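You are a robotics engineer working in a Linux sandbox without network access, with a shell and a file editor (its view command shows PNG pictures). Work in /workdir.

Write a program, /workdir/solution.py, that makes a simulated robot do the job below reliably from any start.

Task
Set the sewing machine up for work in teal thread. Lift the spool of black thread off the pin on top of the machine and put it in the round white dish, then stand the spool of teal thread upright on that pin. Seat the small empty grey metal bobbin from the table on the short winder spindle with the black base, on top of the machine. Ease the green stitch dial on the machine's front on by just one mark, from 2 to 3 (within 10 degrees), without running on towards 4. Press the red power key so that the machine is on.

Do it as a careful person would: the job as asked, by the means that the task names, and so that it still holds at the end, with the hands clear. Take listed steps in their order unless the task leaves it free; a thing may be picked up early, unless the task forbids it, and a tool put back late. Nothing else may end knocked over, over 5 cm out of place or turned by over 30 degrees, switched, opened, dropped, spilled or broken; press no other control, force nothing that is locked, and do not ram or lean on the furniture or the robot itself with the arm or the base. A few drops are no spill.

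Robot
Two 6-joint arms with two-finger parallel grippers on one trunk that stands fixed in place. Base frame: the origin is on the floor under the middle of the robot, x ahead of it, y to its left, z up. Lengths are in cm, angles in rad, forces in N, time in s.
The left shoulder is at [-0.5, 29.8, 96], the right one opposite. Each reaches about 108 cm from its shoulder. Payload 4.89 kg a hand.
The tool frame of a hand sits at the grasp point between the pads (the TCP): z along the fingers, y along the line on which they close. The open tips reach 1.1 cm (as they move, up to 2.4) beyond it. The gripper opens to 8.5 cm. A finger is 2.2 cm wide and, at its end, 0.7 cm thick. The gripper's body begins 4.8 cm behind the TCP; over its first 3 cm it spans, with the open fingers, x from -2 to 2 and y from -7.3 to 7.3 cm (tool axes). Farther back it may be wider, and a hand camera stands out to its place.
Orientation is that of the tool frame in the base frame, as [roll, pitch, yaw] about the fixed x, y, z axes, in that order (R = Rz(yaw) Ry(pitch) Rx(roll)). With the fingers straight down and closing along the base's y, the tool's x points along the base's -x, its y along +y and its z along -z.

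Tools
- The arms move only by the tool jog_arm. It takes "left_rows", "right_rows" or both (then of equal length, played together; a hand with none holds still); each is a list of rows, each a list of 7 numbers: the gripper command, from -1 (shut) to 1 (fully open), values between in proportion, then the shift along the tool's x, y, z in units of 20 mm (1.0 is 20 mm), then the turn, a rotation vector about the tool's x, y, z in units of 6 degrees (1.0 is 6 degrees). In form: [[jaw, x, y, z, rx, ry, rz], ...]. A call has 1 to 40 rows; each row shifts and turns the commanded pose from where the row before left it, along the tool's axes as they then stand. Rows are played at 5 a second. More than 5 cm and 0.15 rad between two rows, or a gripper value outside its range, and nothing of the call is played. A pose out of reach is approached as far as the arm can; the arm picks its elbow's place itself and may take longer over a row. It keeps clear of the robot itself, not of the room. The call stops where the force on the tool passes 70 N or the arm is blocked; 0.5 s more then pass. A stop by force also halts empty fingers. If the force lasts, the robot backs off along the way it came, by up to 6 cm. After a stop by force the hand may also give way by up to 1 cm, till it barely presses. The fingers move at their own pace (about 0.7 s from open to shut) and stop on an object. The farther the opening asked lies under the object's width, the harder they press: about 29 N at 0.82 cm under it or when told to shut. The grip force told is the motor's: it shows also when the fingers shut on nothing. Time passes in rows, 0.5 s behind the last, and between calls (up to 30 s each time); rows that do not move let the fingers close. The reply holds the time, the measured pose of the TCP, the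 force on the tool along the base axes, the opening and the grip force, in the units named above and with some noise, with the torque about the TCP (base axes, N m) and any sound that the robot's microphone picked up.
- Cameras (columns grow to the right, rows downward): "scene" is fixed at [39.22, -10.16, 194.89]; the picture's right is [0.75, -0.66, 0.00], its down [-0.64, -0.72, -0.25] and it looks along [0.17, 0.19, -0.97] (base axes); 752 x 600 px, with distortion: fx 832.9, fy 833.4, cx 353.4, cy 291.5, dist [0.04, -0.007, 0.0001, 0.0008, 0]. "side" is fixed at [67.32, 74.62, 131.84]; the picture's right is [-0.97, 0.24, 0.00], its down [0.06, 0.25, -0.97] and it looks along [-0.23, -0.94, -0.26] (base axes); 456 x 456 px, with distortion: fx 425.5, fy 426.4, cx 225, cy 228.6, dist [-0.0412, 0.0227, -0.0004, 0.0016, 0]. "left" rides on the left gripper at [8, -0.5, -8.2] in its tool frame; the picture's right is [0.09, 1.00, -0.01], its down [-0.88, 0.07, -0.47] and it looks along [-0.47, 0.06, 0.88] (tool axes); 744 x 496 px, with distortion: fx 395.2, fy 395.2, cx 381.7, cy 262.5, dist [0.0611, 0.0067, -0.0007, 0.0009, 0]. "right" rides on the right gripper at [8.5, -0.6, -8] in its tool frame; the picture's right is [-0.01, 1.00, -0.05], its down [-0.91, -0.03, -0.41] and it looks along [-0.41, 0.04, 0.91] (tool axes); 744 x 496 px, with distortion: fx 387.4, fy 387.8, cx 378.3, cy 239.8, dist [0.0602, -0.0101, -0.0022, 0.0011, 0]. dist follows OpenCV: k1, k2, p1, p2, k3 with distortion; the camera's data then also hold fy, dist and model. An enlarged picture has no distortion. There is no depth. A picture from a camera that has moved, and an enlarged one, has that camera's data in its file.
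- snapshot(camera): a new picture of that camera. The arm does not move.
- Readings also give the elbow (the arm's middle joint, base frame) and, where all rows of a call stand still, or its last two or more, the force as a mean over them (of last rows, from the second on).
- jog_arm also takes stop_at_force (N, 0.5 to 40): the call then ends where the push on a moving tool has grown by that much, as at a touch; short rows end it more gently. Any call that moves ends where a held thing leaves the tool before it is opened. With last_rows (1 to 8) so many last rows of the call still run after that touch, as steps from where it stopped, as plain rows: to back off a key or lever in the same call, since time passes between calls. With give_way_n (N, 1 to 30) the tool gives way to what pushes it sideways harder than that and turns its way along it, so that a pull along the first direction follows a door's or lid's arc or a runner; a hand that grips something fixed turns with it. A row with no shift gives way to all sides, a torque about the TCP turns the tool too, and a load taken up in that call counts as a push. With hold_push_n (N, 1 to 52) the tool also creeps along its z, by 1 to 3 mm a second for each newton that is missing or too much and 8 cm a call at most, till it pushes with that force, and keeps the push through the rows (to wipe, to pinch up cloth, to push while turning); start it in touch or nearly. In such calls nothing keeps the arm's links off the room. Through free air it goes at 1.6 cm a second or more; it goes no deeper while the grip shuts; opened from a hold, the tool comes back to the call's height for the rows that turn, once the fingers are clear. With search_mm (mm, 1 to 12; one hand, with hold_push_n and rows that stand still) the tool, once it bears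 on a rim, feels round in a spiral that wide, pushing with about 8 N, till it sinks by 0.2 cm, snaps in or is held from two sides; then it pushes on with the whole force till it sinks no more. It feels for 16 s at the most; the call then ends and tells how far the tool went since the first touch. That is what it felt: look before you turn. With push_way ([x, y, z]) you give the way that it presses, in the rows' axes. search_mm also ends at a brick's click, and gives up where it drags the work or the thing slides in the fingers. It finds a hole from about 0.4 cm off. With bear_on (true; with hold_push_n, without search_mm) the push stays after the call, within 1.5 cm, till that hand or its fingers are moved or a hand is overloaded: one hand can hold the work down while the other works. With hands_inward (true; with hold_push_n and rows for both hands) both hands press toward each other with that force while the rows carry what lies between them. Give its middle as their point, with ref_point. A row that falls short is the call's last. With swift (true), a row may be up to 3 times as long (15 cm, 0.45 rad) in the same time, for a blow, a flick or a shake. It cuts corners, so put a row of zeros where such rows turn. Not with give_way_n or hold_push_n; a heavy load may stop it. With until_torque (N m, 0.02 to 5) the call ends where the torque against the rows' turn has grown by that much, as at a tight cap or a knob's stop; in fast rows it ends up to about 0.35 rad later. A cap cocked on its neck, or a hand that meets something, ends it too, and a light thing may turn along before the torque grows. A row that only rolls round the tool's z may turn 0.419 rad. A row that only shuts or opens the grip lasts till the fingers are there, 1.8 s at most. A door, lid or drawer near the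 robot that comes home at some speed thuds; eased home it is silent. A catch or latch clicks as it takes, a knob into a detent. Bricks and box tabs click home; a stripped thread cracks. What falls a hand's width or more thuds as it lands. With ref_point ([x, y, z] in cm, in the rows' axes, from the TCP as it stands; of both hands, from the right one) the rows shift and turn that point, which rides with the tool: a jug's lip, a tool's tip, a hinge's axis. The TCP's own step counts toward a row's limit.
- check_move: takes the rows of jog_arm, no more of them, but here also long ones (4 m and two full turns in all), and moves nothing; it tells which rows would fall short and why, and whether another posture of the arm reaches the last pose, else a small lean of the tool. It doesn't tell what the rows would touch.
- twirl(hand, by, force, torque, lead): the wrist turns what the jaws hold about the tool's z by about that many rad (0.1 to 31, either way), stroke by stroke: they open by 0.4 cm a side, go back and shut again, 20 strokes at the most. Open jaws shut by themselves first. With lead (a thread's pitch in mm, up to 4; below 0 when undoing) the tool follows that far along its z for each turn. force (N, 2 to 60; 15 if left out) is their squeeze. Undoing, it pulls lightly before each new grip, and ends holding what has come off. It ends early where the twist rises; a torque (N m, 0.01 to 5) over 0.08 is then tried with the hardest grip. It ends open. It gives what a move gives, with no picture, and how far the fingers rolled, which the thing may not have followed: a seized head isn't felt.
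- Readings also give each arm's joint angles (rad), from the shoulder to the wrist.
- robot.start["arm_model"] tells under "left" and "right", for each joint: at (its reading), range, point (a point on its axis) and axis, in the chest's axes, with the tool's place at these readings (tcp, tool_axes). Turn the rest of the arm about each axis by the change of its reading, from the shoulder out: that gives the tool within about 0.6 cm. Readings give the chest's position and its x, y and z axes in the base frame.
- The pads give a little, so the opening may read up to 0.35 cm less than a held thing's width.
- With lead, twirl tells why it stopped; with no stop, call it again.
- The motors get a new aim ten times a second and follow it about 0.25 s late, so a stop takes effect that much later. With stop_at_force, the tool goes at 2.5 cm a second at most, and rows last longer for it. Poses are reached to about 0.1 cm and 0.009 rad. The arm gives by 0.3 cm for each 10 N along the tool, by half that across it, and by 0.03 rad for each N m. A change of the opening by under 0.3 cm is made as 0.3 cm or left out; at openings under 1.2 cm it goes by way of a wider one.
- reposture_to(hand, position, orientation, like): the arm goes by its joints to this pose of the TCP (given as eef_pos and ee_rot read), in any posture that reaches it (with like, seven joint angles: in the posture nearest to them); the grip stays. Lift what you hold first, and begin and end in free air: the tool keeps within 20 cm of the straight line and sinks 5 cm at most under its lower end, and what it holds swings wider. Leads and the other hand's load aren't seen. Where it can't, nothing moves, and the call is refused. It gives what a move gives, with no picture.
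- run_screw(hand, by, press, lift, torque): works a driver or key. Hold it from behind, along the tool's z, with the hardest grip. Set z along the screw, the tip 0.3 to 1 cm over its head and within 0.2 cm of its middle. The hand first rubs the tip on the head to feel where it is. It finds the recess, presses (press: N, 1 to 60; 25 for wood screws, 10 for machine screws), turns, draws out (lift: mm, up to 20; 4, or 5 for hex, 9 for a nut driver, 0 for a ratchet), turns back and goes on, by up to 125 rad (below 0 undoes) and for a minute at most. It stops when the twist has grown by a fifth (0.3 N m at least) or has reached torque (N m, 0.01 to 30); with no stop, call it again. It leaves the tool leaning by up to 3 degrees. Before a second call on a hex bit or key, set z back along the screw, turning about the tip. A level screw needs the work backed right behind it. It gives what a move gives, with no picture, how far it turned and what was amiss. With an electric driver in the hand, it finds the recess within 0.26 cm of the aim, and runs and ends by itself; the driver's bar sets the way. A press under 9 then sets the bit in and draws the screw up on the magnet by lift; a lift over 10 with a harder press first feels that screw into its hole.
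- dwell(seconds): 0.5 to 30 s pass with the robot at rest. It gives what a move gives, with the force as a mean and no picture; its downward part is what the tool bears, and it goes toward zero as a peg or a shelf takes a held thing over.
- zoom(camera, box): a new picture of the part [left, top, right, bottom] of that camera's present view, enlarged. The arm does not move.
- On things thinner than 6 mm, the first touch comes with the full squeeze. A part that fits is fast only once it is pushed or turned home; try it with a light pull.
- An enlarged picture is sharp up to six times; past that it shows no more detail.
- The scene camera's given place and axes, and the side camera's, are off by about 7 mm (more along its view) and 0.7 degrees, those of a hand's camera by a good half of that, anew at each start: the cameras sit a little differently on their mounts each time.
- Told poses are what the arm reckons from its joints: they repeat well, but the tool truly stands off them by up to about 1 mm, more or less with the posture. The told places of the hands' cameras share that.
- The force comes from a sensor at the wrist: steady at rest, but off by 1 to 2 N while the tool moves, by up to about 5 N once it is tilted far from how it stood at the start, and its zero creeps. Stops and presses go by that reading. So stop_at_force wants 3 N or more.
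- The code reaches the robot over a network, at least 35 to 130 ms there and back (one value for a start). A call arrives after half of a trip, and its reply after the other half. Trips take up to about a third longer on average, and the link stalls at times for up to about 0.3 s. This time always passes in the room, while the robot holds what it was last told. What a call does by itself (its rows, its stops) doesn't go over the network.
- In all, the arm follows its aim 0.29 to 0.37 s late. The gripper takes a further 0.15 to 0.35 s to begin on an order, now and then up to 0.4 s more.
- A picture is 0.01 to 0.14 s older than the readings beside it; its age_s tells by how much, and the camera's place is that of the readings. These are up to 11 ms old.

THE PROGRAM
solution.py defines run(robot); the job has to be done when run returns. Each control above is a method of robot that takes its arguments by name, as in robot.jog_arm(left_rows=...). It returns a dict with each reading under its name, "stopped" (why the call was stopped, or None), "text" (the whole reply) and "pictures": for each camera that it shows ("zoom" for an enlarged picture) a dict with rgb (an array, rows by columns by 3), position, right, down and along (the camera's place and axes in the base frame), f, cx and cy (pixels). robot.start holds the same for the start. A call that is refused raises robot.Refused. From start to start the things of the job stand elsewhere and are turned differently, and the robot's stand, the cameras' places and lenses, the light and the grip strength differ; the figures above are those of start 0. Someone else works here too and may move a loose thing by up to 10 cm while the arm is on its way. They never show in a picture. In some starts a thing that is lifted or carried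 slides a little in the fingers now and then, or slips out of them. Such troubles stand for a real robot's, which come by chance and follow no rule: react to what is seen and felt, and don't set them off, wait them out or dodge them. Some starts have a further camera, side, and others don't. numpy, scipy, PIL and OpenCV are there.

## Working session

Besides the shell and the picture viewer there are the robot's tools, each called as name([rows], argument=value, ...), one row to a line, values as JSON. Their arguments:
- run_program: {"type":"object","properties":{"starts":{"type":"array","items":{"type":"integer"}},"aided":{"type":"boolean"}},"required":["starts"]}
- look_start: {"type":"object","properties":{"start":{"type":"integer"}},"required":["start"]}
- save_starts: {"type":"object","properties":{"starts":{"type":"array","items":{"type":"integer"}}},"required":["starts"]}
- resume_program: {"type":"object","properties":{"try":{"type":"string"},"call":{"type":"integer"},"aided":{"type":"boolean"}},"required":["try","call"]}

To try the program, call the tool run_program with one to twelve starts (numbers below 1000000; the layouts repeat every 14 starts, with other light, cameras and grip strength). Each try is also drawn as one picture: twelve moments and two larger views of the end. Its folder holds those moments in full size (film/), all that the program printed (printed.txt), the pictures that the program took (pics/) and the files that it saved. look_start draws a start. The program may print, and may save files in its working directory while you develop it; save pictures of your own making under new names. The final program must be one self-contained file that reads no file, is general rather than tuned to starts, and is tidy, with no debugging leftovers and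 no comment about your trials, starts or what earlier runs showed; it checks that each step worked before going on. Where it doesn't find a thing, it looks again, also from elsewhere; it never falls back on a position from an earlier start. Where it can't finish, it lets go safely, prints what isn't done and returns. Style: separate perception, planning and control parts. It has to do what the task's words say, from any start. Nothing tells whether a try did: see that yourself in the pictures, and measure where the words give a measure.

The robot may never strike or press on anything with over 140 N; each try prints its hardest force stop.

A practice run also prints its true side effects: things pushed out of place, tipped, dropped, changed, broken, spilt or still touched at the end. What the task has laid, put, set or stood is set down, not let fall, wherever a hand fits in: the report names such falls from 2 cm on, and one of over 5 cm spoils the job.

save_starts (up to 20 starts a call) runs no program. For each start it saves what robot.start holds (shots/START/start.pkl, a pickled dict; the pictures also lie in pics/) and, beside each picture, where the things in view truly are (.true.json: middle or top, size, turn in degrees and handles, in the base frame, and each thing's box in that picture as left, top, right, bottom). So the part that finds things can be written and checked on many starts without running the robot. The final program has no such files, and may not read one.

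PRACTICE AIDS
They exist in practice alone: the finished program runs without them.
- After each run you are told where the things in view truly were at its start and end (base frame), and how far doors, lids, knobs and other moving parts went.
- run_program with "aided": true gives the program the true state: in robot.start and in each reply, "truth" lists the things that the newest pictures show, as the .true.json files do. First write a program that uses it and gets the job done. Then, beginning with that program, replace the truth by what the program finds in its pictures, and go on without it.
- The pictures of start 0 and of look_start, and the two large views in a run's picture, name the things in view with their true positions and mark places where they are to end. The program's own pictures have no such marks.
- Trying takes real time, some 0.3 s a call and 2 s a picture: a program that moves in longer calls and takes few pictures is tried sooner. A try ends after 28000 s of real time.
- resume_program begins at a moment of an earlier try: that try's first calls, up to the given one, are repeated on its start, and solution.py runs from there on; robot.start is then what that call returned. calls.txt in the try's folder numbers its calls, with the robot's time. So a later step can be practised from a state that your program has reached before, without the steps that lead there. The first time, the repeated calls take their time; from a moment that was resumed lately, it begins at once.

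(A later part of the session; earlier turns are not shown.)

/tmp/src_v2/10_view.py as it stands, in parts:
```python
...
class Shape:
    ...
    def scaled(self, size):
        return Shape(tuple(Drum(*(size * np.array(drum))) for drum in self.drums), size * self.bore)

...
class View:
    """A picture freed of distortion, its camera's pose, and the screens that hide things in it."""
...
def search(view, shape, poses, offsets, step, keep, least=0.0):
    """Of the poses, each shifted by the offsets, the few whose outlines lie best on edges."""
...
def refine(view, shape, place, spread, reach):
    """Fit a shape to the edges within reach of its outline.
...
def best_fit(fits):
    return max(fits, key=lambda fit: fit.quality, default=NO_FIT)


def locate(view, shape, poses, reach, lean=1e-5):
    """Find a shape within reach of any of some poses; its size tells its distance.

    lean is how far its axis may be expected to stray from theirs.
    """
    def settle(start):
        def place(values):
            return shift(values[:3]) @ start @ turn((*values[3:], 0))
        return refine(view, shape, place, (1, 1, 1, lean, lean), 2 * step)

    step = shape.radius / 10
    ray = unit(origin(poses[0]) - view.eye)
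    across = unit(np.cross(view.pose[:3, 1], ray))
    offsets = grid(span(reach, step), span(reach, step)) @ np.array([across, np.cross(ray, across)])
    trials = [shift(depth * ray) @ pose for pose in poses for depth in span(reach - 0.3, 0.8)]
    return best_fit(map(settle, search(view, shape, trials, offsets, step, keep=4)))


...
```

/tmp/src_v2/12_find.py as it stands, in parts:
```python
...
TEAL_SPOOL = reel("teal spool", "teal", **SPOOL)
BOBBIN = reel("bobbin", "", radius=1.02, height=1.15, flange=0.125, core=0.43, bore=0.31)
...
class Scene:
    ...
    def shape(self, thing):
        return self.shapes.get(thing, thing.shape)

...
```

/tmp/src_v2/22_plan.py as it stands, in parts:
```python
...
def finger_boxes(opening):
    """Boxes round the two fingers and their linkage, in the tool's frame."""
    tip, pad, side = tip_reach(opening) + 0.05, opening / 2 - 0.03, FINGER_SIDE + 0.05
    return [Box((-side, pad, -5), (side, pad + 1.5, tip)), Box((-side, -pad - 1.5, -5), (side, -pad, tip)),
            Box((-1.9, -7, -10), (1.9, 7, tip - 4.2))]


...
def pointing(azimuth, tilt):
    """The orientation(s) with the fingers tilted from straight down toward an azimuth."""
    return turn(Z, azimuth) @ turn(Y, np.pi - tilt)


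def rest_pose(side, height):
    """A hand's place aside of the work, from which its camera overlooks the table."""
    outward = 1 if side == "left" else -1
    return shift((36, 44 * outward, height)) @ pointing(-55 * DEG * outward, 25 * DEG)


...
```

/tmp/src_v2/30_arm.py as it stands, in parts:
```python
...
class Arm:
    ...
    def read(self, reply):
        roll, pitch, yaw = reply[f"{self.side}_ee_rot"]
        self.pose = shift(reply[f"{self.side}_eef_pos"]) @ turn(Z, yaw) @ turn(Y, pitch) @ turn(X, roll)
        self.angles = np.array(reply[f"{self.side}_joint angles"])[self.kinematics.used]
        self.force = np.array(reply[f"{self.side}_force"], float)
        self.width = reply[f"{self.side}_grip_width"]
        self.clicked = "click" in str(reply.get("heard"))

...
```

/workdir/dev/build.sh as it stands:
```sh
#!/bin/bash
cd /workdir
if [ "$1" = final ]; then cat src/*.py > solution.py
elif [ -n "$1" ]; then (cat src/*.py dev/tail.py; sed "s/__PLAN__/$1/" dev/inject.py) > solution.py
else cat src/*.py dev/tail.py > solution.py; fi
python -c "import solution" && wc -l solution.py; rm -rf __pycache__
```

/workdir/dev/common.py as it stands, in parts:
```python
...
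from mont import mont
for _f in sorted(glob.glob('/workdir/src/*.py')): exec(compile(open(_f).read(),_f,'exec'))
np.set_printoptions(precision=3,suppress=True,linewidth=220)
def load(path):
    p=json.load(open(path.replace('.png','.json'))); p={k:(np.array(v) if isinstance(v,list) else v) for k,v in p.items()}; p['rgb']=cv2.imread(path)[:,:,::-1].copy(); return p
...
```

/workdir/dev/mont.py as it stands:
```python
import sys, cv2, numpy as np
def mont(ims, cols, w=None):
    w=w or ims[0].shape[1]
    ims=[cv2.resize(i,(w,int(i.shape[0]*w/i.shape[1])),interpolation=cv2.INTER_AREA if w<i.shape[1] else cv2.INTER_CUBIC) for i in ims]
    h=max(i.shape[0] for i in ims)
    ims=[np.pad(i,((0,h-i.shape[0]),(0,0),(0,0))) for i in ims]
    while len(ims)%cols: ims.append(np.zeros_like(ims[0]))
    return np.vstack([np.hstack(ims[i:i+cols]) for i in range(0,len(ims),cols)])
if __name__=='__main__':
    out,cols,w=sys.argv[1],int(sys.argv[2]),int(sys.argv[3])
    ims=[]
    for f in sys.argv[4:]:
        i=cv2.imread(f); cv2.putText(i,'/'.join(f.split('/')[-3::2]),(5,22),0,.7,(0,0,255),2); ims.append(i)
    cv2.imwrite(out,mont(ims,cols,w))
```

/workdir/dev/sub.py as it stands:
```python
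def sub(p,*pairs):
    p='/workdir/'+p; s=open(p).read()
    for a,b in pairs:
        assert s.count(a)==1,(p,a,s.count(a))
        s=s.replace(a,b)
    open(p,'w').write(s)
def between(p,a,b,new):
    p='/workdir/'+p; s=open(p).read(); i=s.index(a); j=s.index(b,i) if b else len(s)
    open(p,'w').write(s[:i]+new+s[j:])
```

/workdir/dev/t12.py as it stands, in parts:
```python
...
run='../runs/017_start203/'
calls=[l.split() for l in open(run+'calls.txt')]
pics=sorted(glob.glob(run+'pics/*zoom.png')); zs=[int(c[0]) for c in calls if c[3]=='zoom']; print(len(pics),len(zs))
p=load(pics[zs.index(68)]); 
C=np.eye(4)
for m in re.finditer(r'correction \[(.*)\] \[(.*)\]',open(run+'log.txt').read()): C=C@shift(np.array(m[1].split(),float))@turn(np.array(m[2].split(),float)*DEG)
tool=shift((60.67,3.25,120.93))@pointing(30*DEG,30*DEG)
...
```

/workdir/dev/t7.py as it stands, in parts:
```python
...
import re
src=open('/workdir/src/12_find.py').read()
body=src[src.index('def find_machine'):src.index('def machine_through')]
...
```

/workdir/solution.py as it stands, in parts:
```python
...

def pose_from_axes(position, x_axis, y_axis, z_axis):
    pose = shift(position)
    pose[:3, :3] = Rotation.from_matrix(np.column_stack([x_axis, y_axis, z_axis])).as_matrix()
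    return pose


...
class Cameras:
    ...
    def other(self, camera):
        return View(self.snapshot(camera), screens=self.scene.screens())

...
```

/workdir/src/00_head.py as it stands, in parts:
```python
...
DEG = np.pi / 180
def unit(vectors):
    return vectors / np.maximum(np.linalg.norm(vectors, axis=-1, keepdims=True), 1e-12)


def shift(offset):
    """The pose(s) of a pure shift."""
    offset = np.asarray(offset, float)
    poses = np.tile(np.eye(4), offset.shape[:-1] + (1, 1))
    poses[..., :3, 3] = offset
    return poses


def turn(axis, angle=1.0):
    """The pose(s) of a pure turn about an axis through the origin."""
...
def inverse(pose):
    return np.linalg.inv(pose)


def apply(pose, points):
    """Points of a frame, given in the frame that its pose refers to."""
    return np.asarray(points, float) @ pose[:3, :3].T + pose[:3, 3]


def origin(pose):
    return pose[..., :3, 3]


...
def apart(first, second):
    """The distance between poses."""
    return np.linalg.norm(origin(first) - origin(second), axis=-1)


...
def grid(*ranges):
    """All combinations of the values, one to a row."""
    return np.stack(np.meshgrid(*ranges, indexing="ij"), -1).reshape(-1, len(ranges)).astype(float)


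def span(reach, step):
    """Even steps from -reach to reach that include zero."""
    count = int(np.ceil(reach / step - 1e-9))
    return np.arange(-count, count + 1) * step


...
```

View /workdir/dev/m1.png

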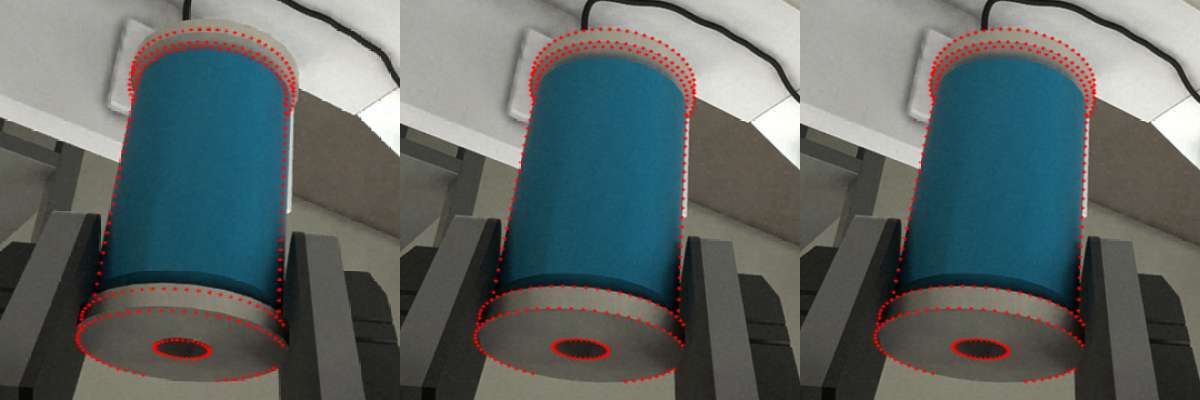

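```bash
cd /workdir/dev && cat > t13.py <<'EOF'
from common import *
import re
def locate2(view, shape, poses, reach, lean, keep, polish):
    def settle(start):
        def place(values):
            return shift(values[:3]) @ start @ turn((*values[3:], 0))
        return refine(view, shape, place, (1, 1, 1, lean, lean), 2 * step)
    step = shape.radius / 10
    ray = unit(origin(poses[0]) - view.eye)
    across = unit(np.cross(view.pose[:3, 1], ray))
    offsets = grid(span(reach, step), span(reach, step)) @ np.array([across, np.cross(ray, across)])
    trials = [shift(depth * ray) @ pose for pose in poses for depth in span(reach - 0.3, 0.8)]
    fits=list(map(settle, search(view, shape, trials, offsets, step, keep=8))); own=settle(poses[0])
    a=best_fit(fits[:4]); b=best_fit([own,a]); c=best_fit([own,*fits])
    d=best_fit([b,*(settle(shift(k*shape.radius*ray)@b.pose) for k in (-.3,.3))])
    return a,b,c,d
rng=np.random.default_rng(int(sys.argv[1])); E=[]
for run in sorted(glob.glob('../runs/017_*/'))[int(sys.argv[1])::2]:
    calls=[l.split() for l in open(run+'calls.txt')]; log=open(run+'log.txt').read()
    pics=sorted(glob.glob(run+'pics/*zoom.png')); zs=[int(c[0]) for c in calls if c[3]=='zoom']
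    C=np.eye(4)
    for m in re.finditer(r'correction \[(.*)\] \[(.*)\]',log): C=C@shift(np.array(m[1].split(),float))@turn(np.array(m[2].split(),float)*DEG)
    for l in log.split('\n'):
        m=re.search(r'\[([^\]]*)\] err .* az(-?\d+) tilt(\d+) .* w (\S+)',l)
        if m: az=int(m[2])*DEG; tool=shift(np.array(m[1].split(),float))@pointing(az,int(m[3])*DEG); w=float(m[4])
        m=re.search(r'^\[(\d+)\] +locate sight_load r(\S+) q (\S+) \[([^\]]*)\] d \[([^\]]*)\]',l)
        if not m: continue
        v=View(load(pics[zs.index(int(m[1]))]),C,[(tool,b) for b in finger_boxes(w)])
        th=TEAL_SPOOL if float(m[2])>1.3 else BOBBIN; shape=th.shape.scaled(float(m[2])/th.shape.radius); R=[]
        for k in range(4):
            pose=shift(np.array(m[4].split(),float)-np.array(m[5].split(),float)+rng.normal(0,(.05,.05,.3,.3)[k],3))@turn(Z,az); grip=inverse(tool)@pose
            pinch=shift(apply(grip,shape.high*Z)); sw=pinch@turn(Y,np.array(sorted(span(36,6),key=abs))*DEG)@inverse(pinch)
            R.append(locate2(v,shape,tool@sw@grip,1.0,.2,4,0))
        best=best_fit([f for r in R for f in r])
        E+=[[apart(f.pose,best.pose) for f in r] for r in R]
E=np.array(E); print(len(E),(E>.1).sum(0),(E>.2).sum(0),(E>.35).sum(0),E.max(0))
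EOF
(OMP_NUM_THREADS=1 python t13.py 0 & OMP_NUM_THREADS=1 python t13.py 1; wait)
```

```text
72 [8 6 2 2] [8 6 1 2] [6 4 1 0] [0.493 0.493 0.48  0.271]
76 [8 4 1 1] [7 4 1 1] [6 3 1 0] [0.508 0.408 0.407 0.285]
```

```bash
cd /workdir/dev && cat > e1.py <<'EOF'
from sub import *
sub('src/10_view.py',
 ('''    return best_fit(map(settle, search(view, shape, trials, offsets, step, keep=4)))
''','''    fit = best_fit(map(settle, [poses[0], *search(view, shape, trials, offsets, step, keep=7)]))
    # Rims lie close together, and a fit that takes one for another is off in distance.
    return best_fit([fit, *(settle(shift(depth * ray) @ fit.pose) for depth in (-3 * step, 3 * step))])
'''))
EOF
python e1.py; rm e1.py; ./build.sh final; cd ..; awk 'length>108{print FNR": "$0}' solution.py; grep -n "^class \|^# [A-Z].*:\|^# The job\|^# Geometry" solution.py | head -40; python - <<'EOF'
import re
s=open('/workdir/solution.py').read()
print('triple blank',len(re.findall(r'\n\n\n\n',s)),'trailing',len(re.findall(r' \n',s)), repr(s[-30:]))
for m in re.finditer(r'[^\n]\n\n(class |def |# ====|@)',s): print('one blank before', s.count('\n',0,m.end())+1)
EOF
```

```text
1670 solution.py
704:     return [fit for i, fit in enumerate(fits) if all(apart(fit.pose, other.pose) > 1.5 for other in fits[:i])]
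909:     return np.vstack([one, one * (1, -1, 1, 1), fittings, grid([0], [0], np.linspace(-13.5, -26, 5), [4.1])])
1187:         self.rest, self.idle_rest = (rest_pose(arm.side, arm.pose[2, 3]) for arm in (self.arm, self.idle_arm))
22:class Trouble(Exception):
27:class DeadEnd(Trouble):
40:# Geometry
188:# Perception: pictures, and fitting known shapes to their edges
192:class Shape:
260:class View:
467:# Perception: the things of the job
471:class Thing:
499:# The machine's frame: the origin lies where the winder spindle leaves its base,
516:class Scene:
729:class Cameras:
779:# Planning: the arms
782:class Kinematics:
858:# Planning: keeping clear, and choosing views, grasps and ways
866:# How a reel is held by its top flange: the fingers' play before the grasp, their best
943:class Planner:
1083:# Control: one arm
1090:class Arm:
1171:# Control: looking round, and handling things
1174:class Lookout:
1341:class Worker(Lookout):
1583:# The job
triple blank 0 trailing 0 'ps)}.")\n    worker.withdraw()\n'
one blank before 191
one blank before 466
one blank before 470
one blank before 782
one blank before 1174
```

```bash
cd /workdir/dev && cat > e1.py <<'EOF'
from sub import *
import glob,re
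sub('src/12_find.py',('''    return [fit for i, fit in enumerate(fits) if all(apart(fit.pose, other.pose) > 1.5 for other in fits[:i])]
''','''    return [fit for i, fit in enumerate(fits)
            if all(apart(fit.pose, better.pose) > 1.5 for better in fits[:i])]
'''))
sub('src/22_plan.py',('''    return np.vstack([one, one * (1, -1, 1, 1), fittings, grid([0], [0], np.linspace(-13.5, -26, 5), [4.1])])
''','''    body = grid([0], [0], np.linspace(-13.5, -26, 5), [4.1])
    return np.vstack([one, one * (1, -1, 1, 1), fittings, body])
'''))
sub('src/32_skills.py',('''        self.rest, self.idle_rest = (rest_pose(arm.side, arm.pose[2, 3]) for arm in (self.arm, self.idle_arm))
''','''        self.rest = rest_pose(self.arm.side, origin(self.arm.pose)[2])
        self.idle_rest = rest_pose(self.idle_arm.side, origin(self.idle_arm.pose)[2])
'''))
files=sorted(glob.glob('/workdir/src/*.py'))
for f in files:
    s=open(f).read().rstrip('\n')+('\n' if f==files[-1] else '\n\n\n')
    s=re.sub(r'=\n\n(class |@)',r'=\n\n\n\1',s); open(f,'w').write(s)
EOF
python e1.py; rm e1.py; ./build.sh final; cd ..; md5sum solution.py; grep -n "open(\|print(\|truth\|pickle\|_log\|start [0-9]\|trial" solution.py | cut -c1-130
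```

```text
1678 solution.py
7534da642529d1a3d9c88f73d51b516a  solution.py
398:    def misses(trial):
399:        return (np.sum(view.project(apply(place(trial), points)) * normals, 1) - targets) / scale
431:    trials = [shift(depth * ray) @ pose for pose in poses for depth in span(reach - 0.3, 0.8)]
432:    fit = best_fit(map(settle, [poses[0], *search(view, shape, trials, offsets, step, keep=7)]))
461:        trial, prior = correction(values), values * np.repeat((0.02, 1.0), 3)
462:        spreads = [triangulate([corrected(fit, trial) for fit in fits])[2] for fits in series]
1659:            print(f"Trying again: {trouble}.")
1675:        print("The machine is set up and on.")
1677:        print(f"Giving up: {trouble}. Not done: {'; '.join(steps)}.")
```

run_program(starts=[3010,3011,3012,3013,3014,3015,3016,3017,3018,3019,3020,3021])

```text
start 3010: the program ran to its end; ended at 248 s after 154 calls; force stops 0; side effects: none; picture: runs/018_start3010/film.png
truly, at the start (base frame, cm): spool of thread middle [71.3, 3.1, 109.9], turned -94.0 degrees; sorting dish top [46.5, 1.0, 80.5], turned 172.0 degrees; spool of thread middle [49.3, -18.2, 82.3], turned 20.0 degrees; spool pin top [71.3, 3.1, 107.4], turned -94.0 degrees; empty bobbin middle [54.3, 9.1, 80.3], turned -126.0 degrees; bobbin winder spindle top [68.2, -4.7, 107.2], turned -94.0 degrees; stitch length dial middle [61.2, -4.4, 100.6], turned to -30.0 degrees (shut -90.0, open 90.0); sewing machine power key middle [61.3, -7.5, 92.0], slid to -0.0 (shut 0.0, open 0.3); take-up lever middle [66.0, 19.2, 105.4], slid to 0.01 (shut 0.0, open 5.0); bobbin winder middle [68.2, -4.7, 107.2], slid to 0.0 (shut 0.0, open 1.2); handwheel middle [67.9, -12.4, 101.3], turned to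 -0.0 degrees (shut 0.0, open 360.0)
truly, at the end (base frame, cm): spool of thread middle [46.4, 0.9, 83.0], turned -85.0 degrees; sorting dish top [46.5, 1.0, 80.5], turned 172.0 degrees; spool of thread middle [71.2, 3.0, 109.9], turned 34.0 degrees; spool pin top [71.3, 3.1, 107.4], turned -94.0 degrees; empty bobbin middle [68.2, -4.8, 107.8], turned -128.0 degrees; bobbin winder spindle top [68.2, -4.7, 107.2], turned -94.0 degrees; stitch length dial middle [61.2, -4.4, 100.6], turned to 30.2 degrees (shut -90.0, open 90.0); sewing machine power key middle [61.3, -7.5, 92.0], slid to -0.0 (shut 0.0, open 0.3)
truly, parts that move: stitch length dial turns from -90 (shut) to 90 (open) degrees: -30 at the start, -30.9 to 30.2 on the way, 30.2 at the end; sewing machine power key slides from 0 (shut) to 3 (open) mm: -0 at the start, -0 to 2 on the way, -0 at the end; take-up lever slides from 0 (shut) to 50 (open) mm: 0.1 at the start, 0.1 to 0.1 on the way, 0.1 at the end; bobbin winder slides from 0 (shut) to 12 (open) mm: 0 at the start, 0 to 0 on the way, 0 at the end; handwheel turns from 0 (shut) to 360 (open) degrees: -0 at the start, -0 to -0 on the way, -0 at the end; reverse key slides from 0 (shut) to 3 (open) mm: -0 at the start, -0 to -0 on the way, -0 at the end; sew key slides from 0 (shut) to 3 (open) mm: -0 at the start, -0 to -0 on the way, -0 at the end; spring catch of the winder spindle slides from 0 (shut) to 2 (open) mm: 0 at the start, 0 to 0 on the way, 0 at the end
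The machine is set up and on.

start 3011: the program ran to its end; ended at 258 s after 151 calls; force stops 0; side effects: none; picture: runs/018_start3011/film.png
truly, at the start (base frame, cm): spool of thread middle [71.4, 8.6, 110.9], turned -93.0 degrees; sorting dish top [51.9, 1.4, 81.6], turned 82.0 degrees; spool of thread middle [38.7, -4.0, 83.3], turned 79.0 degrees; spool pin top [71.4, 8.6, 108.4], turned -93.0 degrees; empty bobbin middle [37.8, 16.2, 81.4], turned -46.0 degrees; bobbin winder spindle top [68.5, 0.7, 108.3], turned -93.0 degrees; stitch length dial middle [61.5, 0.8, 101.6], turned to -30.0 degrees (shut -90.0, open 90.0); sewing machine power key middle [61.7, -2.3, 93.0], slid to -0.0 (shut 0.0, open 0.3); take-up lever middle [65.6, 24.6, 106.4], slid to 0.01 (shut 0.0, open 5.0); bobbin winder middle [68.5, 0.7, 108.3], slid to 0.0 (shut 0.0, open 1.2); handwheel middle [68.5, -7.0, 102.3], turned to -0.0 degrees (shut 0.0, open 360.0); reverse key middle [61.9, 0.9, 93.0], slid to -0.0 (shut 0.0, open 0.3)
truly, at the end (base frame, cm): spool of thread middle [51.8, 1.3, 84.1], turned -86.0 degrees; sorting dish top [51.9, 1.4, 81.6], turned 82.0 degrees; spool of thread middle [71.4, 8.6, 110.9], turned 79.0 degrees; spool pin top [71.4, 8.6, 108.4], turned -93.0 degrees; empty bobbin middle [68.5, 0.7, 108.8], turned -66.0 degrees; bobbin winder spindle top [68.5, 0.7, 108.3], turned -93.0 degrees; stitch length dial middle [61.5, 0.8, 101.6], turned to 30.3 degrees (shut -90.0, open 90.0); sewing machine power key middle [61.7, -2.3, 93.0], slid to -0.0 (shut 0.0, open 0.3); take-up lever middle [65.6, 24.6, 106.4], slid to 0.01 (shut 0.0, open 5.0)
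truly, parts that move: stitch length dial turns from -90 (shut) to 90 (open) degrees: -30 at the start, -31 to 30.3 on the way, 30.3 at the end; sewing machine power key slides from 0 (shut) to 3 (open) mm: -0 at the start, -0 to 2.2 on the way, -0 at the end; take-up lever slides from 0 (shut) to 50 (open) mm: 0.1 at the start, 0.1 to 0.1 on the way, 0.1 at the end; bobbin winder slides from 0 (shut) to 12 (open) mm: 0 at the start, 0 to 0 on the way, 0 at the end; handwheel turns from 0 (shut) to 360 (open) degrees: -0 at the start, -0 to -0 on the way, -0 at the end; reverse key slides from 0 (shut) to 3 (open) mm: -0 at the start, -0 to -0 on the way, -0 at the end; sew key slides from 0 (shut) to 3 (open) mm: -0 at the start, -0 to -0 on the way, -0 at the end; spring catch of the winder spindle slides from 0 (shut) to 2 (open) mm: 0 at the start, 0 to 0 on the way, 0 at the end
The machine is set up and on.

start 3012: the program ran to its end; ended at 264 s after 164 calls; force stops 0; side effects: none; picture: runs/018_start3012/film.png
truly, at the start (base frame, cm): spool of thread middle [76.7, 7.5, 109.8], turned -92.0 degrees; sorting dish top [48.4, -0.5, 80.4], turned -44.0 degrees; spool of thread middle [59.0, -16.6, 82.2], turned -80.0 degrees; spool pin top [76.7, 7.5, 107.3], turned -92.0 degrees; empty bobbin middle [42.0, 14.1, 80.3], turned -33.0 degrees; bobbin winder spindle top [74.0, -0.4, 107.1], turned -92.0 degrees; stitch length dial middle [67.0, -0.5, 100.5], turned to -30.0 degrees (shut -90.0, open 90.0); sewing machine power key middle [67.3, -3.6, 91.9], slid to -0.0 (shut 0.0, open 0.3); take-up lever middle [70.6, 23.3, 105.3], slid to 0.01 (shut 0.0, open 5.0)
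truly, at the end (base frame, cm): spool of thread middle [48.3, -0.4, 82.9], turned -94.0 degrees; sorting dish top [48.4, -0.5, 80.4], turned -44.0 degrees; spool of thread middle [76.7, 7.5, 109.8], turned -60.0 degrees; spool pin top [76.7, 7.5, 107.3], turned -92.0 degrees; empty bobbin middle [74.0, -0.5, 107.7], turned -53.0 degrees; bobbin winder spindle top [74.0, -0.4, 107.1], turned -92.0 degrees; stitch length dial middle [67.0, -0.5, 100.5], turned to 29.9 degrees (shut -90.0, open 90.0); sewing machine power key middle [67.3, -3.6, 91.9], slid to -0.0 (shut 0.0, open 0.3)
truly, parts that move: stitch length dial turns from -90 (shut) to 90 (open) degrees: -30 at the start, -31 to 29.9 on the way, 29.9 at the end; sewing machine power key slides from 0 (shut) to 3 (open) mm: -0 at the start, -0 to 2.4 on the way, -0 at the end; take-up lever slides from 0 (shut) to 50 (open) mm: 0.1 at the start, 0.1 to 0.1 on the way, 0.1 at the end; bobbin winder slides from 0 (shut) to 12 (open) mm: 0 at the start, 0 to 0 on the way, 0 at the end; handwheel turns from 0 (shut) to 360 (open) degrees: -0 at the start, -0 to -0 on the way, -0 at the end; reverse key slides from 0 (shut) to 3 (open) mm: -0 at the start, -0 to -0 on the way, -0 at the end; sew key slides from 0 (shut) to 3 (open) mm: -0 at the start, -0 to -0 on the way, -0 at the end; spring catch of the winder spindle slides from 0 (shut) to 2 (open) mm: 0 at the start, 0 to 0 on the way, -0 at the end
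Trying again: the teal spool is no longer where it was.
The machine is set up and on.

start 3013: the program ran to its end; ended at 247 s after 151 calls; force stops 0; side effects: none; picture: runs/018_start3013/film.png
truly, at the start (base frame, cm): spool of thread middle [73.2, 5.2, 109.8], turned -91.0 degrees; sorting dish top [46.2, -2.1, 80.4], turned -52.0 degrees; spool of thread middle [55.0, -19.6, 82.2], turned 19.0 degrees; spool pin top [73.2, 5.2, 107.3], turned -91.0 degrees; empty bobbin middle [52.0, 11.3, 80.2], turned 161.0 degrees; bobbin winder spindle top [70.5, -2.7, 107.1], turned -91.0 degrees; stitch length dial middle [63.5, -2.8, 100.4], turned to -30.0 degrees (shut -90.0, open 90.0); sewing machine power key middle [63.8, -5.9, 91.8], slid to -0.0 (shut 0.0, open 0.3); bobbin winder middle [70.5, -2.7, 107.1], slid to 0.0 (shut 0.0, open 1.2); handwheel middle [70.7, -10.5, 101.1], turned to -0.0 degrees (shut 0.0, open 360.0); take-up lever middle [67.0, 21.0, 105.2], slid to 0.01 (shut 0.0, open 5.0)
truly, at the end (base frame, cm): spool of thread middle [46.3, -2.1, 82.9], turned -82.0 degrees; sorting dish top [46.2, -2.1, 80.4], turned -52.0 degrees; spool of thread middle [73.2, 5.1, 109.8], turned 40.0 degrees; spool pin top [73.2, 5.2, 107.3], turned -91.0 degrees; empty bobbin middle [70.5, -2.8, 107.7], turned 160.0 degrees; bobbin winder spindle top [70.5, -2.7, 107.1], turned -91.0 degrees; stitch length dial middle [63.5, -2.8, 100.4], turned to 29.7 degrees (shut -90.0, open 90.0); sewing machine power key middle [63.8, -5.9, 91.8], slid to -0.0 (shut 0.0, open 0.3)
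truly, parts that move: stitch length dial turns from -90 (shut) to 90 (open) degrees: -30 at the start, -31 to 29.8 on the way, 29.7 at the end; sewing machine power key slides from 0 (shut) to 3 (open) mm: -0 at the start, -0 to 2.5 on the way, -0 at the end; bobbin winder slides from 0 (shut) to 12 (open) mm: 0 at the start, 0 to 0 on the way, 0 at the end; handwheel turns from 0 (shut) to 360 (open) degrees: -0 at the start, -0 to -0 on the way, -0 at the end; take-up lever slides from 0 (shut) to 50 (open) mm: 0.1 at the start, 0.1 to 0.1 on the way, 0.1 at the end; reverse key slides from 0 (shut) to 3 (open) mm: -0 at the start, -0 to -0 on the way, -0 at the end; sew key slides from 0 (shut) to 3 (open) mm: -0 at the start, -0 to -0 on the way, -0 at the end; spring catch of the winder spindle slides from 0 (shut) to 2 (open) mm: 0 at the start, 0 to 1 on the way, 1 at the end
The machine is set up and on.

start 3014: the program ran to its end; ended at 284 s after 157 calls; force stops 0; side effects: none; picture: runs/018_start3014/film.png
truly, at the start (base frame, cm): spool of thread middle [71.8, 4.7, 109.3], turned -97.0 degrees; sorting dish top [49.5, -1.2, 79.9], turned -111.0 degrees; spool of thread middle [79.9, -5.0, 81.7], turned 121.0 degrees; spool pin top [71.8, 4.7, 106.8], turned -97.0 degrees; empty bobbin middle [41.4, 14.1, 79.8], turned 119.0 degrees; bobbin winder spindle top [68.3, -2.9, 106.7], turned -97.0 degrees; stitch length dial middle [61.4, -2.3, 100.0], turned to -30.0 degrees (shut -90.0, open 90.0); sewing machine power key middle [61.3, -5.4, 91.4], slid to -0.0 (shut 0.0, open 0.3); take-up lever middle [67.2, 21.1, 104.8], slid to 0.01 (shut 0.0, open 5.0); bobbin winder middle [68.3, -2.9, 106.7], slid to 0.0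 (shut 0.0, open 1.2); handwheel middle [67.7, -10.6, 100.7], turned to -0.0 degrees (shut 0.0, open 360.0); presser foot lever middle [72.0, 14.8, 93.8], turned to -0.0 degrees (shut 0.0, open 50.0)
truly, at the end (base frame, cm): spool of thread middle [49.2, -1.3, 82.4], turned -96.0 degrees; sorting dish top [49.5, -1.2, 79.9], turned -111.0 degrees; spool of thread middle [71.7, 4.7, 109.3], turned 19.0 degrees; spool pin top [71.8, 4.7, 106.8], turned -97.0 degrees; empty bobbin middle [68.3, -2.9, 107.2], turned 102.0 degrees; bobbin winder spindle top [68.3, -2.9, 106.7], turned -97.0 degrees; stitch length dial middle [61.4, -2.3, 100.0], turned to 29.9 degrees (shut -90.0, open 90.0); sewing machine power key middle [61.3, -5.4, 91.4], slid to -0.0 (shut 0.0, open 0.3); take-up lever middle [67.2, 21.1, 104.8], slid to 0.01 (shut 0.0, open 5.0)
truly, parts that move: stitch length dial turns from -90 (shut) to 90 (open) degrees: -30 at the start, -31 to 29.9 on the way, 29.9 at the end; sewing machine power key slides from 0 (shut) to 3 (open) mm: -0 at the start, -0 to 2.4 on the way, -0 at the end; take-up lever slides from 0 (shut) to 50 (open) mm: 0.1 at the start, 0.1 to 0.1 on the way, 0.1 at the end; bobbin winder slides from 0 (shut) to 12 (open) mm: 0 at the start, 0 to 0.1 on the way, 0.1 at the end; handwheel turns from 0 (shut) to 360 (open) degrees: -0 at the start, -0 to -0 on the way, -0 at the end; presser foot lever turns from 0 (shut) to 50 (open) degrees: -0 at the start, -0 to -0 on the way, -0 at the end; reverse key slides from 0 (shut) to 3 (open) mm: -0 at the start, -0 to -0 on the way, -0 at the end; sew key slides from 0 (shut) to 3 (open) mm: -0 at the start, -0 to -0 on the way, -0 at the end
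The machine is set up and on.

start 3015: the program ran to its end; ended at 252 s after 150 calls; force stops 0; side effects: none; picture: runs/018_start3015/film.png
truly, at the start (base frame, cm): spool of thread middle [75.6, 9.4, 109.8], turned -91.0 degrees; sorting dish top [46.4, 1.7, 80.4], turned 132.0 degrees; spool of thread middle [67.8, -16.7, 82.2], turned 73.0 degrees; spool pin top [75.6, 9.4, 107.3], turned -91.0 degrees; empty bobbin middle [43.9, 16.4, 80.3], turned -137.0 degrees; bobbin winder spindle top [72.9, 1.4, 107.1], turned -91.0 degrees; stitch length dial middle [66.0, 1.4, 100.5], turned to -30.0 degrees (shut -90.0, open 90.0); sewing machine power key middle [66.2, -1.7, 91.9], slid to -0.0 (shut 0.0, open 0.3); take-up lever middle [69.4, 25.2, 105.3], slid to 0.01 (shut 0.0, open 5.0); bobbin winder middle [72.9, 1.4, 107.1], slid to 0.0 (shut 0.0, open 1.2)
truly, at the end (base frame, cm): spool of thread middle [46.3, 1.6, 82.9], turned -102.0 degrees; sorting dish top [46.4, 1.7, 80.4], turned 132.0 degrees; spool of thread middle [75.5, 9.4, 109.8], turned 79.0 degrees; spool pin top [75.6, 9.4, 107.3], turned -91.0 degrees; empty bobbin middle [72.9, 1.4, 107.7], turned -163.0 degrees; bobbin winder spindle top [72.9, 1.4, 107.1], turned -91.0 degrees; stitch length dial middle [66.0, 1.4, 100.5], turned to 30.2 degrees (shut -90.0, open 90.0); sewing machine power key middle [66.2, -1.7, 91.9], slid to -0.0 (shut 0.0, open 0.3); take-up lever middle [69.4, 25.2, 105.3], slid to 0.01 (shut 0.0, open 5.0)
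truly, parts that move: stitch length dial turns from -90 (shut) to 90 (open) degrees: -30 at the start, -31.4 to 30.2 on the way, 30.2 at the end; sewing machine power key slides from 0 (shut) to 3 (open) mm: -0 at the start, -0 to 2.2 on the way, -0 at the end; take-up lever slides from 0 (shut) to 50 (open) mm: 0.1 at the start, 0.1 to 0.1 on the way, 0.1 at the end; bobbin winder slides from 0 (shut) to 12 (open) mm: 0 at the start, 0 to 0.5 on the way, 0.4 at the end; handwheel turns from 0 (shut) to 360 (open) degrees: -0 at the start, -0 to -0 on the way, -0 at the end; reverse key slides from 0 (shut) to 3 (open) mm: -0 at the start, -0 to -0 on the way, -0 at the end; sew key slides from 0 (shut) to 3 (open) mm: -0 at the start, -0 to -0 on the way, -0 at the end; presser foot lever turns from 0 (shut) to 50 (open) degrees: -0 at the start, -0 to -0 on the way, -0 at the end
The machine is set up and on.

start 3016: the program ran to its end; ended at 259 s after 152 calls; force stops 0; side effects: none; picture: runs/018_start3016/film.png
truly, at the start (base frame, cm): spool of thread middle [71.1, 10.3, 110.0], turned -89.0 degrees; sorting dish top [43.8, 4.6, 80.6], turned -64.0 degrees; spool of thread middle [57.1, -1.3, 82.4], turned 166.0 degrees; spool pin top [71.1, 10.3, 107.5], turned -89.0 degrees; empty bobbin middle [38.5, -7.2, 80.5], turned -18.0 degrees; bobbin winder spindle top [68.7, 2.2, 107.3], turned -89.0 degrees; stitch length dial middle [61.7, 1.9, 100.7], turned to -30.0 degrees (shut -90.0, open 90.0); sewing machine power key middle [62.1, -1.2, 92.1], slid to -0.0 (shut 0.0, open 0.3); take-up lever middle [64.3, 25.8, 105.5], slid to 0.01 (shut 0.0, open 5.0); bobbin winder middle [68.7, 2.2, 107.3], slid to 0.0 (shut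 0.0, open 1.2); handwheel middle [69.1, -5.5, 101.4], turned to -0.0 degrees (shut 0.0, open 360.0); sew key middle [62.0, 5.0, 92.1], slid to -0.0 (shut 0.0, open 0.3)
truly, at the end (base frame, cm): spool of thread middle [43.8, 4.6, 83.1], turned -80.0 degrees; sorting dish top [43.8, 4.6, 80.6], turned -64.0 degrees; spool of thread middle [71.0, 10.2, 110.0], turned -164.0 degrees; spool pin top [71.1, 10.3, 107.5], turned -89.0 degrees; empty bobbin middle [68.7, 2.1, 107.9], turned -18.0 degrees; bobbin winder spindle top [68.7, 2.2, 107.3], turned -89.0 degrees; stitch length dial middle [61.7, 1.9, 100.7], turned to 30.0 degrees (shut -90.0, open 90.0); sewing machine power key middle [62.1, -1.2, 92.1], slid to -0.0 (shut 0.0, open 0.3); take-up lever middle [64.3, 25.8, 105.5], slid to 0.01 (shut 0.0, open 5.0)
truly, parts that move: stitch length dial turns from -90 (shut) to 90 (open) degrees: -30 at the start, -30 to 30 on the way, 30 at the end; sewing machine power key slides from 0 (shut) to 3 (open) mm: -0 at the start, -0 to 2.5 on the way, -0 at the end; take-up lever slides from 0 (shut) to 50 (open) mm: 0.1 at the start, 0.1 to 0.1 on the way, 0.1 at the end; bobbin winder slides from 0 (shut) to 12 (open) mm: 0 at the start, 0 to 0.4 on the way, 0.4 at the end; handwheel turns from 0 (shut) to 360 (open) degrees: -0 at the start, -0 to -0 on the way, -0 at the end; sew key slides from 0 (shut) to 3 (open) mm: -0 at the start, -0 to -0 on the way, -0 at the end; reverse key slides from 0 (shut) to 3 (open) mm: -0 at the start, -0 to -0 on the way, -0 at the end; spring catch of the winder spindle slides from 0 (shut) to 2 (open) mm: 0 at the start, 0 to 0 on the way, 0 at the end
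The machine is set up and on.

start 3017: the program ran to its end; ended at 250 s after 152 calls; force stops 0; side effects: none; picture: runs/018_start3017/film.png
truly, at the start (base frame, cm): spool of thread middle [61.3, 3.7, 110.2], turned -91.0 degrees; sorting dish top [35.5, -0.8, 80.8], turned 72.0 degrees; spool of thread middle [45.5, -5.4, 82.6], turned 137.0 degrees; spool pin top [61.3, 3.7, 107.7], turned -91.0 degrees; empty bobbin middle [27.9, 6.3, 80.7], turned 16.0 degrees; bobbin winder spindle top [58.7, -4.2, 107.5], turned -91.0 degrees; stitch length dial middle [51.7, -4.3, 100.9], turned to -30.0 degrees (shut -90.0, open 90.0); sewing machine power key middle [52.0, -7.5, 92.3], slid to -0.0 (shut 0.0, open 0.3); take-up lever middle [55.0, 19.5, 105.7], slid to 0.01 (shut 0.0, open 5.0); bobbin winder middle [58.7, -4.2, 107.5], slid to 0.0 (shut 0.0, open 1.2); handwheel middle [58.9, -11.9, 101.6], turned to -0.0 degrees (shut 0.0, open 360.0); sew key middle [52.1, -1.3, 92.3], slid to -0.0 (shut 0.0, open 0.3); reverse key middle [52.1, -4.3, 92.3], slid to -0.0 (shut 0.0, open 0.3); sewing machine middle [58.8, 8.8, 96.4], turned -91.0 degrees
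truly, at the end (base frame, cm): spool of thread middle [35.5, -0.8, 83.3], turned -82.0 degrees; sorting dish top [35.5, -0.8, 80.8], turned 72.0 degrees; spool of thread middle [61.2, 3.8, 110.2], turned 147.0 degrees; spool pin top [61.3, 3.7, 107.7], turned -91.0 degrees; empty bobbin middle [58.7, -4.3, 108.1], turned 67.0 degrees; bobbin winder spindle top [58.7, -4.2, 107.5], turned -91.0 degrees; stitch length dial middle [51.7, -4.3, 100.9], turned to 29.9 degrees (shut -90.0, open 90.0); sewing machine power key middle [52.0, -7.5, 92.3], slid to -0.0 (shut 0.0, open 0.3); take-up lever middle [55.0, 19.5, 105.7], slid to 0.01 (shut 0.0, open 5.0)
truly, parts that move: stitch length dial turns from -90 (shut) to 90 (open) degrees: -30 at the start, -30.4 to 29.9 on the way, 29.9 at the end; sewing machine power key slides from 0 (shut) to 3 (open) mm: -0 at the start, -0 to 2.1 on the way, -0 at the end; take-up lever slides from 0 (shut) to 50 (open) mm: 0.1 at the start, 0.1 to 0.1 on the way, 0.1 at the end; bobbin winder slides from 0 (shut) to 12 (open) mm: 0 at the start, 0 to 0 on the way, 0 at the end; handwheel turns from 0 (shut) to 360 (open) degrees: -0 at the start, -0 to -0 on the way, 0 at the end; sew key slides from 0 (shut) to 3 (open) mm: -0 at the start, -0 to -0 on the way, -0 at the end; reverse key slides from 0 (shut) to 3 (open) mm: -0 at the start, -0 to -0 on the way, -0 at the end; spring catch of the winder spindle slides from 0 (shut) to 2 (open) mm: 0 at the start, 0 to 0 on the way, 0 at the end
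The machine is set up and on.

start 3018: the program ran to its end; ended at 268 s after 154 calls; force stops 0; side effects: none; picture: runs/018_start3018/film.png
truly, at the start (base frame, cm): spool of thread middle [70.2, 19.0, 110.7], turned -83.0 degrees; sorting dish top [40.6, 6.4, 81.3], turned 64.0 degrees; spool of thread middle [51.7, -5.0, 83.1], turned -176.0 degrees; spool pin top [70.2, 19.0, 108.2], turned -83.0 degrees; empty bobbin middle [49.5, 18.0, 81.2], turned -105.0 degrees; bobbin winder spindle top [68.7, 10.7, 108.0], turned -83.0 degrees; stitch length dial middle [61.8, 9.7, 101.4], turned to -30.0 degrees (shut -90.0, open 90.0); sewing machine power key middle [62.5, 6.7, 92.8], slid to -0.0 (shut 0.0, open 0.3); take-up lever middle [61.8, 33.8, 106.2], slid to 0.01 (shut 0.0, open 5.0); bobbin winder middle [68.7, 10.7, 108.0], slid to 0.0 (shut 0.0, open 1.2); handwheel middle [69.9, 3.1, 102.1], turned to -0.0 degrees (shut 0.0, open 360.0)
truly, at the end (base frame, cm): spool of thread middle [40.7, 6.4, 83.8], turned -83.0 degrees; sorting dish top [40.6, 6.4, 81.3], turned 64.0 degrees; spool of thread middle [70.2, 19.0, 110.7], turned -154.0 degrees; spool pin top [70.2, 19.0, 108.2], turned -83.0 degrees; empty bobbin middle [68.7, 10.7, 108.6], turned -83.0 degrees; bobbin winder spindle top [68.7, 10.7, 108.0], turned -83.0 degrees; stitch length dial middle [61.8, 9.7, 101.4], turned to 30.5 degrees (shut -90.0, open 90.0); sewing machine power key middle [62.5, 6.7, 92.8], slid to -0.0 (shut 0.0, open 0.3); take-up lever middle [61.8, 33.8, 106.2], slid to 0.01 (shut 0.0, open 5.0)
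truly, parts that move: stitch length dial turns from -90 (shut) to 90 (open) degrees: -30 at the start, -30 to 30.5 on the way, 30.5 at the end; sewing machine power key slides from 0 (shut) to 3 (open) mm: -0 at the start, -0 to 2.5 on the way, -0 at the end; take-up lever slides from 0 (shut) to 50 (open) mm: 0.1 at the start, 0.1 to 0.1 on the way, 0.1 at the end; bobbin winder slides from 0 (shut) to 12 (open) mm: 0 at the start, 0 to 0 on the way, 0 at the end; handwheel turns from 0 (shut) to 360 (open) degrees: -0 at the start, -0 to -0 on the way, -0 at the end; reverse key slides from 0 (shut) to 3 (open) mm: -0 at the start, -0 to -0 on the way, -0 at the end; sew key slides from 0 (shut) to 3 (open) mm: -0 at the start, -0 to -0 on the way, -0 at the end; presser foot lever turns from 0 (shut) to 50 (open) degrees: -0 at the start, -0 to -0 on the way, -0 at the end
The machine is set up and on.

start 3019: the program ran to its end; ended at 247 s after 152 calls; force stops 0; side effects: none; picture: runs/018_start3019/film.png
truly, at the start (base frame, cm): spool of thread middle [78.0, 7.2, 111.1], turned -92.0 degrees; sorting dish top [56.1, 1.6, 81.7], turned -60.0 degrees; spool of thread middle [63.4, -13.2, 83.5], turned 171.0 degrees; spool pin top [78.0, 7.2, 108.6], turned -92.0 degrees; empty bobbin middle [47.1, 14.0, 81.6], turned -119.0 degrees; bobbin winder spindle top [75.3, -0.7, 108.4], turned -92.0 degrees; stitch length dial middle [68.3, -0.7, 101.8], turned to -30.0 degrees (shut -90.0, open 90.0); sewing machine power key middle [68.5, -3.8, 93.2], slid to -0.0 (shut 0.0, open 0.3); take-up lever middle [72.0, 23.0, 106.6], slid to 0.01 (shut 0.0, open 5.0)
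truly, at the end (base frame, cm): spool of thread middle [56.0, 1.5, 84.2], turned -85.0 degrees; sorting dish top [56.1, 1.6, 81.7], turned -60.0 degrees; spool of thread middle [78.0, 7.1, 111.1], turned -170.0 degrees; spool pin top [78.0, 7.2, 108.6], turned -92.0 degrees; empty bobbin middle [75.2, -0.8, 109.0], turned -127.0 degrees; bobbin winder spindle top [75.3, -0.7, 108.4], turned -92.0 degrees; stitch length dial middle [68.3, -0.7, 101.8], turned to 30.2 degrees (shut -90.0, open 90.0); sewing machine power key middle [68.5, -3.8, 93.2], slid to -0.0 (shut 0.0, open 0.3)
truly, parts that move: stitch length dial turns from -90 (shut) to 90 (open) degrees: -30 at the start, -30.4 to 30.2 on the way, 30.2 at the end; sewing machine power key slides from 0 (shut) to 3 (open) mm: -0 at the start, -0 to 2.3 on the way, -0 at the end; take-up lever slides from 0 (shut) to 50 (open) mm: 0.1 at the start, 0.1 to 0.1 on the way, 0.1 at the end; bobbin winder slides from 0 (shut) to 12 (open) mm: 0 at the start, 0 to 0 on the way, 0 at the end; handwheel turns from 0 (shut) to 360 (open) degrees: -0 at the start, -0 to -0 on the way, 0 at the end; reverse key slides from 0 (shut) to 3 (open) mm: -0 at the start, -0 to -0 on the way, -0 at the end; sew key slides from 0 (shut) to 3 (open) mm: -0 at the start, -0 to -0 on the way, -0 at the end; presser foot lever turns from 0 (shut) to 50 (open) degrees: -0 at the start, -0 to -0 on the way, -0 at the end
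The machine is set up and on.

start 3020: the program ran to its end; ended at 255 s after 153 calls; force stops 0; side effects: none; picture: runs/018_start3020/film.png
truly, at the start (base frame, cm): spool of thread middle [72.8, 11.2, 110.0], turned -91.0 degrees; sorting dish top [43.0, 12.7, 80.6], turned -178.0 degrees; spool of thread middle [46.8, 0.2, 82.4], turned 45.0 degrees; spool pin top [72.8, 11.2, 107.5], turned -91.0 degrees; empty bobbin middle [54.0, 16.5, 80.4], turned -156.0 degrees; bobbin winder spindle top [70.2, 3.2, 107.3], turned -91.0 degrees; stitch length dial middle [63.2, 3.1, 100.7], turned to -30.0 degrees (shut -90.0, open 90.0); sewing machine power key middle [63.5, 0.0, 92.1], slid to -0.0 (shut 0.0, open 0.3); take-up lever middle [66.4, 26.9, 105.5], slid to 0.01 (shut 0.0, open 5.0); bobbin winder middle [70.2, 3.2, 107.3], slid to 0.0 (shut 0.0, open 1.2); handwheel middle [70.4, -4.5, 101.4], turned to -0.0 degrees (shut 0.0, open 360.0)
truly, at the end (base frame, cm): spool of thread middle [43.0, 12.6, 83.1], turned -88.0 degrees; sorting dish top [43.0, 12.7, 80.6], turned -178.0 degrees; spool of thread middle [72.8, 11.2, 110.0], turned 44.0 degrees; spool pin top [72.8, 11.2, 107.5], turned -91.0 degrees; empty bobbin middle [70.2, 3.1, 107.9], turned -150.0 degrees; bobbin winder spindle top [70.2, 3.2, 107.3], turned -91.0 degrees; stitch length dial middle [63.2, 3.1, 100.7], turned to 29.9 degrees (shut -90.0, open 90.0); sewing machine power key middle [63.6, 0.0, 92.1], slid to -0.0 (shut 0.0, open 0.3); take-up lever middle [66.4, 26.9, 105.5], slid to 0.01 (shut 0.0, open 5.0)
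truly, parts that move: stitch length dial turns from -90 (shut) to 90 (open) degrees: -30 at the start, -30.5 to 29.9 on the way, 29.9 at the end; sewing machine power key slides from 0 (shut) to 3 (open) mm: -0 at the start, -0 to 2.5 on the way, -0 at the end; take-up lever slides from 0 (shut) to 50 (open) mm: 0.1 at the start, 0.1 to 0.1 on the way, 0.1 at the end; bobbin winder slides from 0 (shut) to 12 (open) mm: 0 at the start, 0 to 0.5 on the way, 0.5 at the end; handwheel turns from 0 (shut) to 360 (open) degrees: -0 at the start, -0 to -0 on the way, -0 at the end; reverse key slides from 0 (shut) to 3 (open) mm: -0 at the start, -0 to -0 on the way, -0 at the end; sew key slides from 0 (shut) to 3 (open) mm: -0 at the start, -0 to -0 on the way, -0 at the end; presser foot lever turns from 0 (shut) to 50 (open) degrees: -0 at the start, -0 to -0 on the way, -0 at the end
The machine is set up and on.

start 3021: the program ran to its end; ended at 256 s after 151 calls; force stops 0; side effects: none; picture: runs/018_start3021/film.png
truly, at the start (base frame, cm): spool of thread middle [77.3, 8.9, 109.3], turned -93.0 degrees; sorting dish top [46.5, 11.6, 79.8], turned 165.0 degrees; spool of thread middle [67.9, -10.8, 81.6], turned 100.0 degrees; spool pin top [77.3, 8.9, 106.7], turned -93.0 degrees; empty bobbin middle [57.3, 15.0, 79.7], turned 45.0 degrees; bobbin winder spindle top [74.3, 1.0, 106.6], turned -93.0 degrees; stitch length dial middle [67.4, 1.2, 99.9], turned to -30.0 degrees (shut -90.0, open 90.0); sewing machine power key middle [67.5, -1.9, 91.3], slid to -0.0 (shut 0.0, open 0.3)
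truly, at the end (base frame, cm): spool of thread middle [46.6, 11.8, 82.3], turned -85.0 degrees; sorting dish top [46.5, 11.6, 79.8], turned 165.0 degrees; spool of thread middle [77.3, 8.9, 109.3], turned 79.0 degrees; spool pin top [77.3, 8.9, 106.7], turned -93.0 degrees; empty bobbin middle [74.3, 1.0, 107.2], turned 30.0 degrees; bobbin winder spindle top [74.3, 1.0, 106.6], turned -93.0 degrees; stitch length dial middle [67.4, 1.2, 99.9], turned to 30.3 degrees (shut -90.0, open 90.0); sewing machine power key middle [67.5, -1.9, 91.3], slid to -0.0 (shut 0.0, open 0.3)
truly, parts that move: stitch length dial turns from -90 (shut) to 90 (open) degrees: -30 at the start, -30.7 to 30.3 on the way, 30.3 at the end; sewing machine power key slides from 0 (shut) to 3 (open) mm: -0 at the start, -0 to 2.6 on the way, -0 at the end; bobbin winder slides from 0 (shut) to 12 (open) mm: 0 at the start, 0 to 0 on the way, 0 at the end; handwheel turns from 0 (shut) to 360 (open) degrees: -0 at the start, -0 to -0 on the way, -0 at the end; take-up lever slides from 0 (shut) to 50 (open) mm: 0.1 at the start, 0.1 to 0.1 on the way, 0.1 at the end; reverse key slides from 0 (shut) to 3 (open) mm: -0 at the start, -0 to -0 on the way, -0 at the end; sew key slides from 0 (shut) to 3 (open) mm: -0 at the start, -0 to -0 on the way, -0 at the end; spring catch of the winder spindle slides from 0 (shut) to 2 (open) mm: 0 at the start, 0 to 0 on the way, 0 at the end
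The machine is set up and on.
```

```bash
cd /workdir/dev && python - <<'EOF'
from common import *
rows=[]
for run in sorted(glob.glob('../runs/018_*/')):
    calls=[l.split() for l in open(run+'calls.txt')]
    z=sorted(glob.glob(run+'pics/*zoom.png')); key=int(os.path.basename(z[-4])[:3])
    r=sorted(glob.glob(run+'pics/*right.png')); n=[int(os.path.basename(f)[:3]) for f in r]
    before=[f for f,i in zip(r,n) if i<key][-1]; p0=load(before)['position']
    after=min([f for f,i in zip(r,n) if i>key],key=lambda f:np.linalg.norm(load(f)['position']-p0))
    im=np.hstack([cv2.resize(cv2.imread(f),(240,160),interpolation=cv2.INTER_AREA)[::-1,::-1] for f in (before,after)]).copy()
    cv2.putText(im,run[-5:-1],(3,14),0,.5,(0,0,255),2); rows.append(im)
cv2.imwrite('m1.png',np.vstack([np.hstack(rows[i:i+3]) for i in range(0,12,3)]))
z=sorted(glob.glob('../runs/018_start3012/pics/*zoom.png'))
cv2.imwrite('m2.png',np.hstack([cv2.resize(cv2.imread(f),(240,160),interpolation=cv2.INTER_AREA) for f in z[25:31]]))
EOF
cmp ../solution.py ../runs/018_start3010/solution.py && echo same
```

```text
same
```

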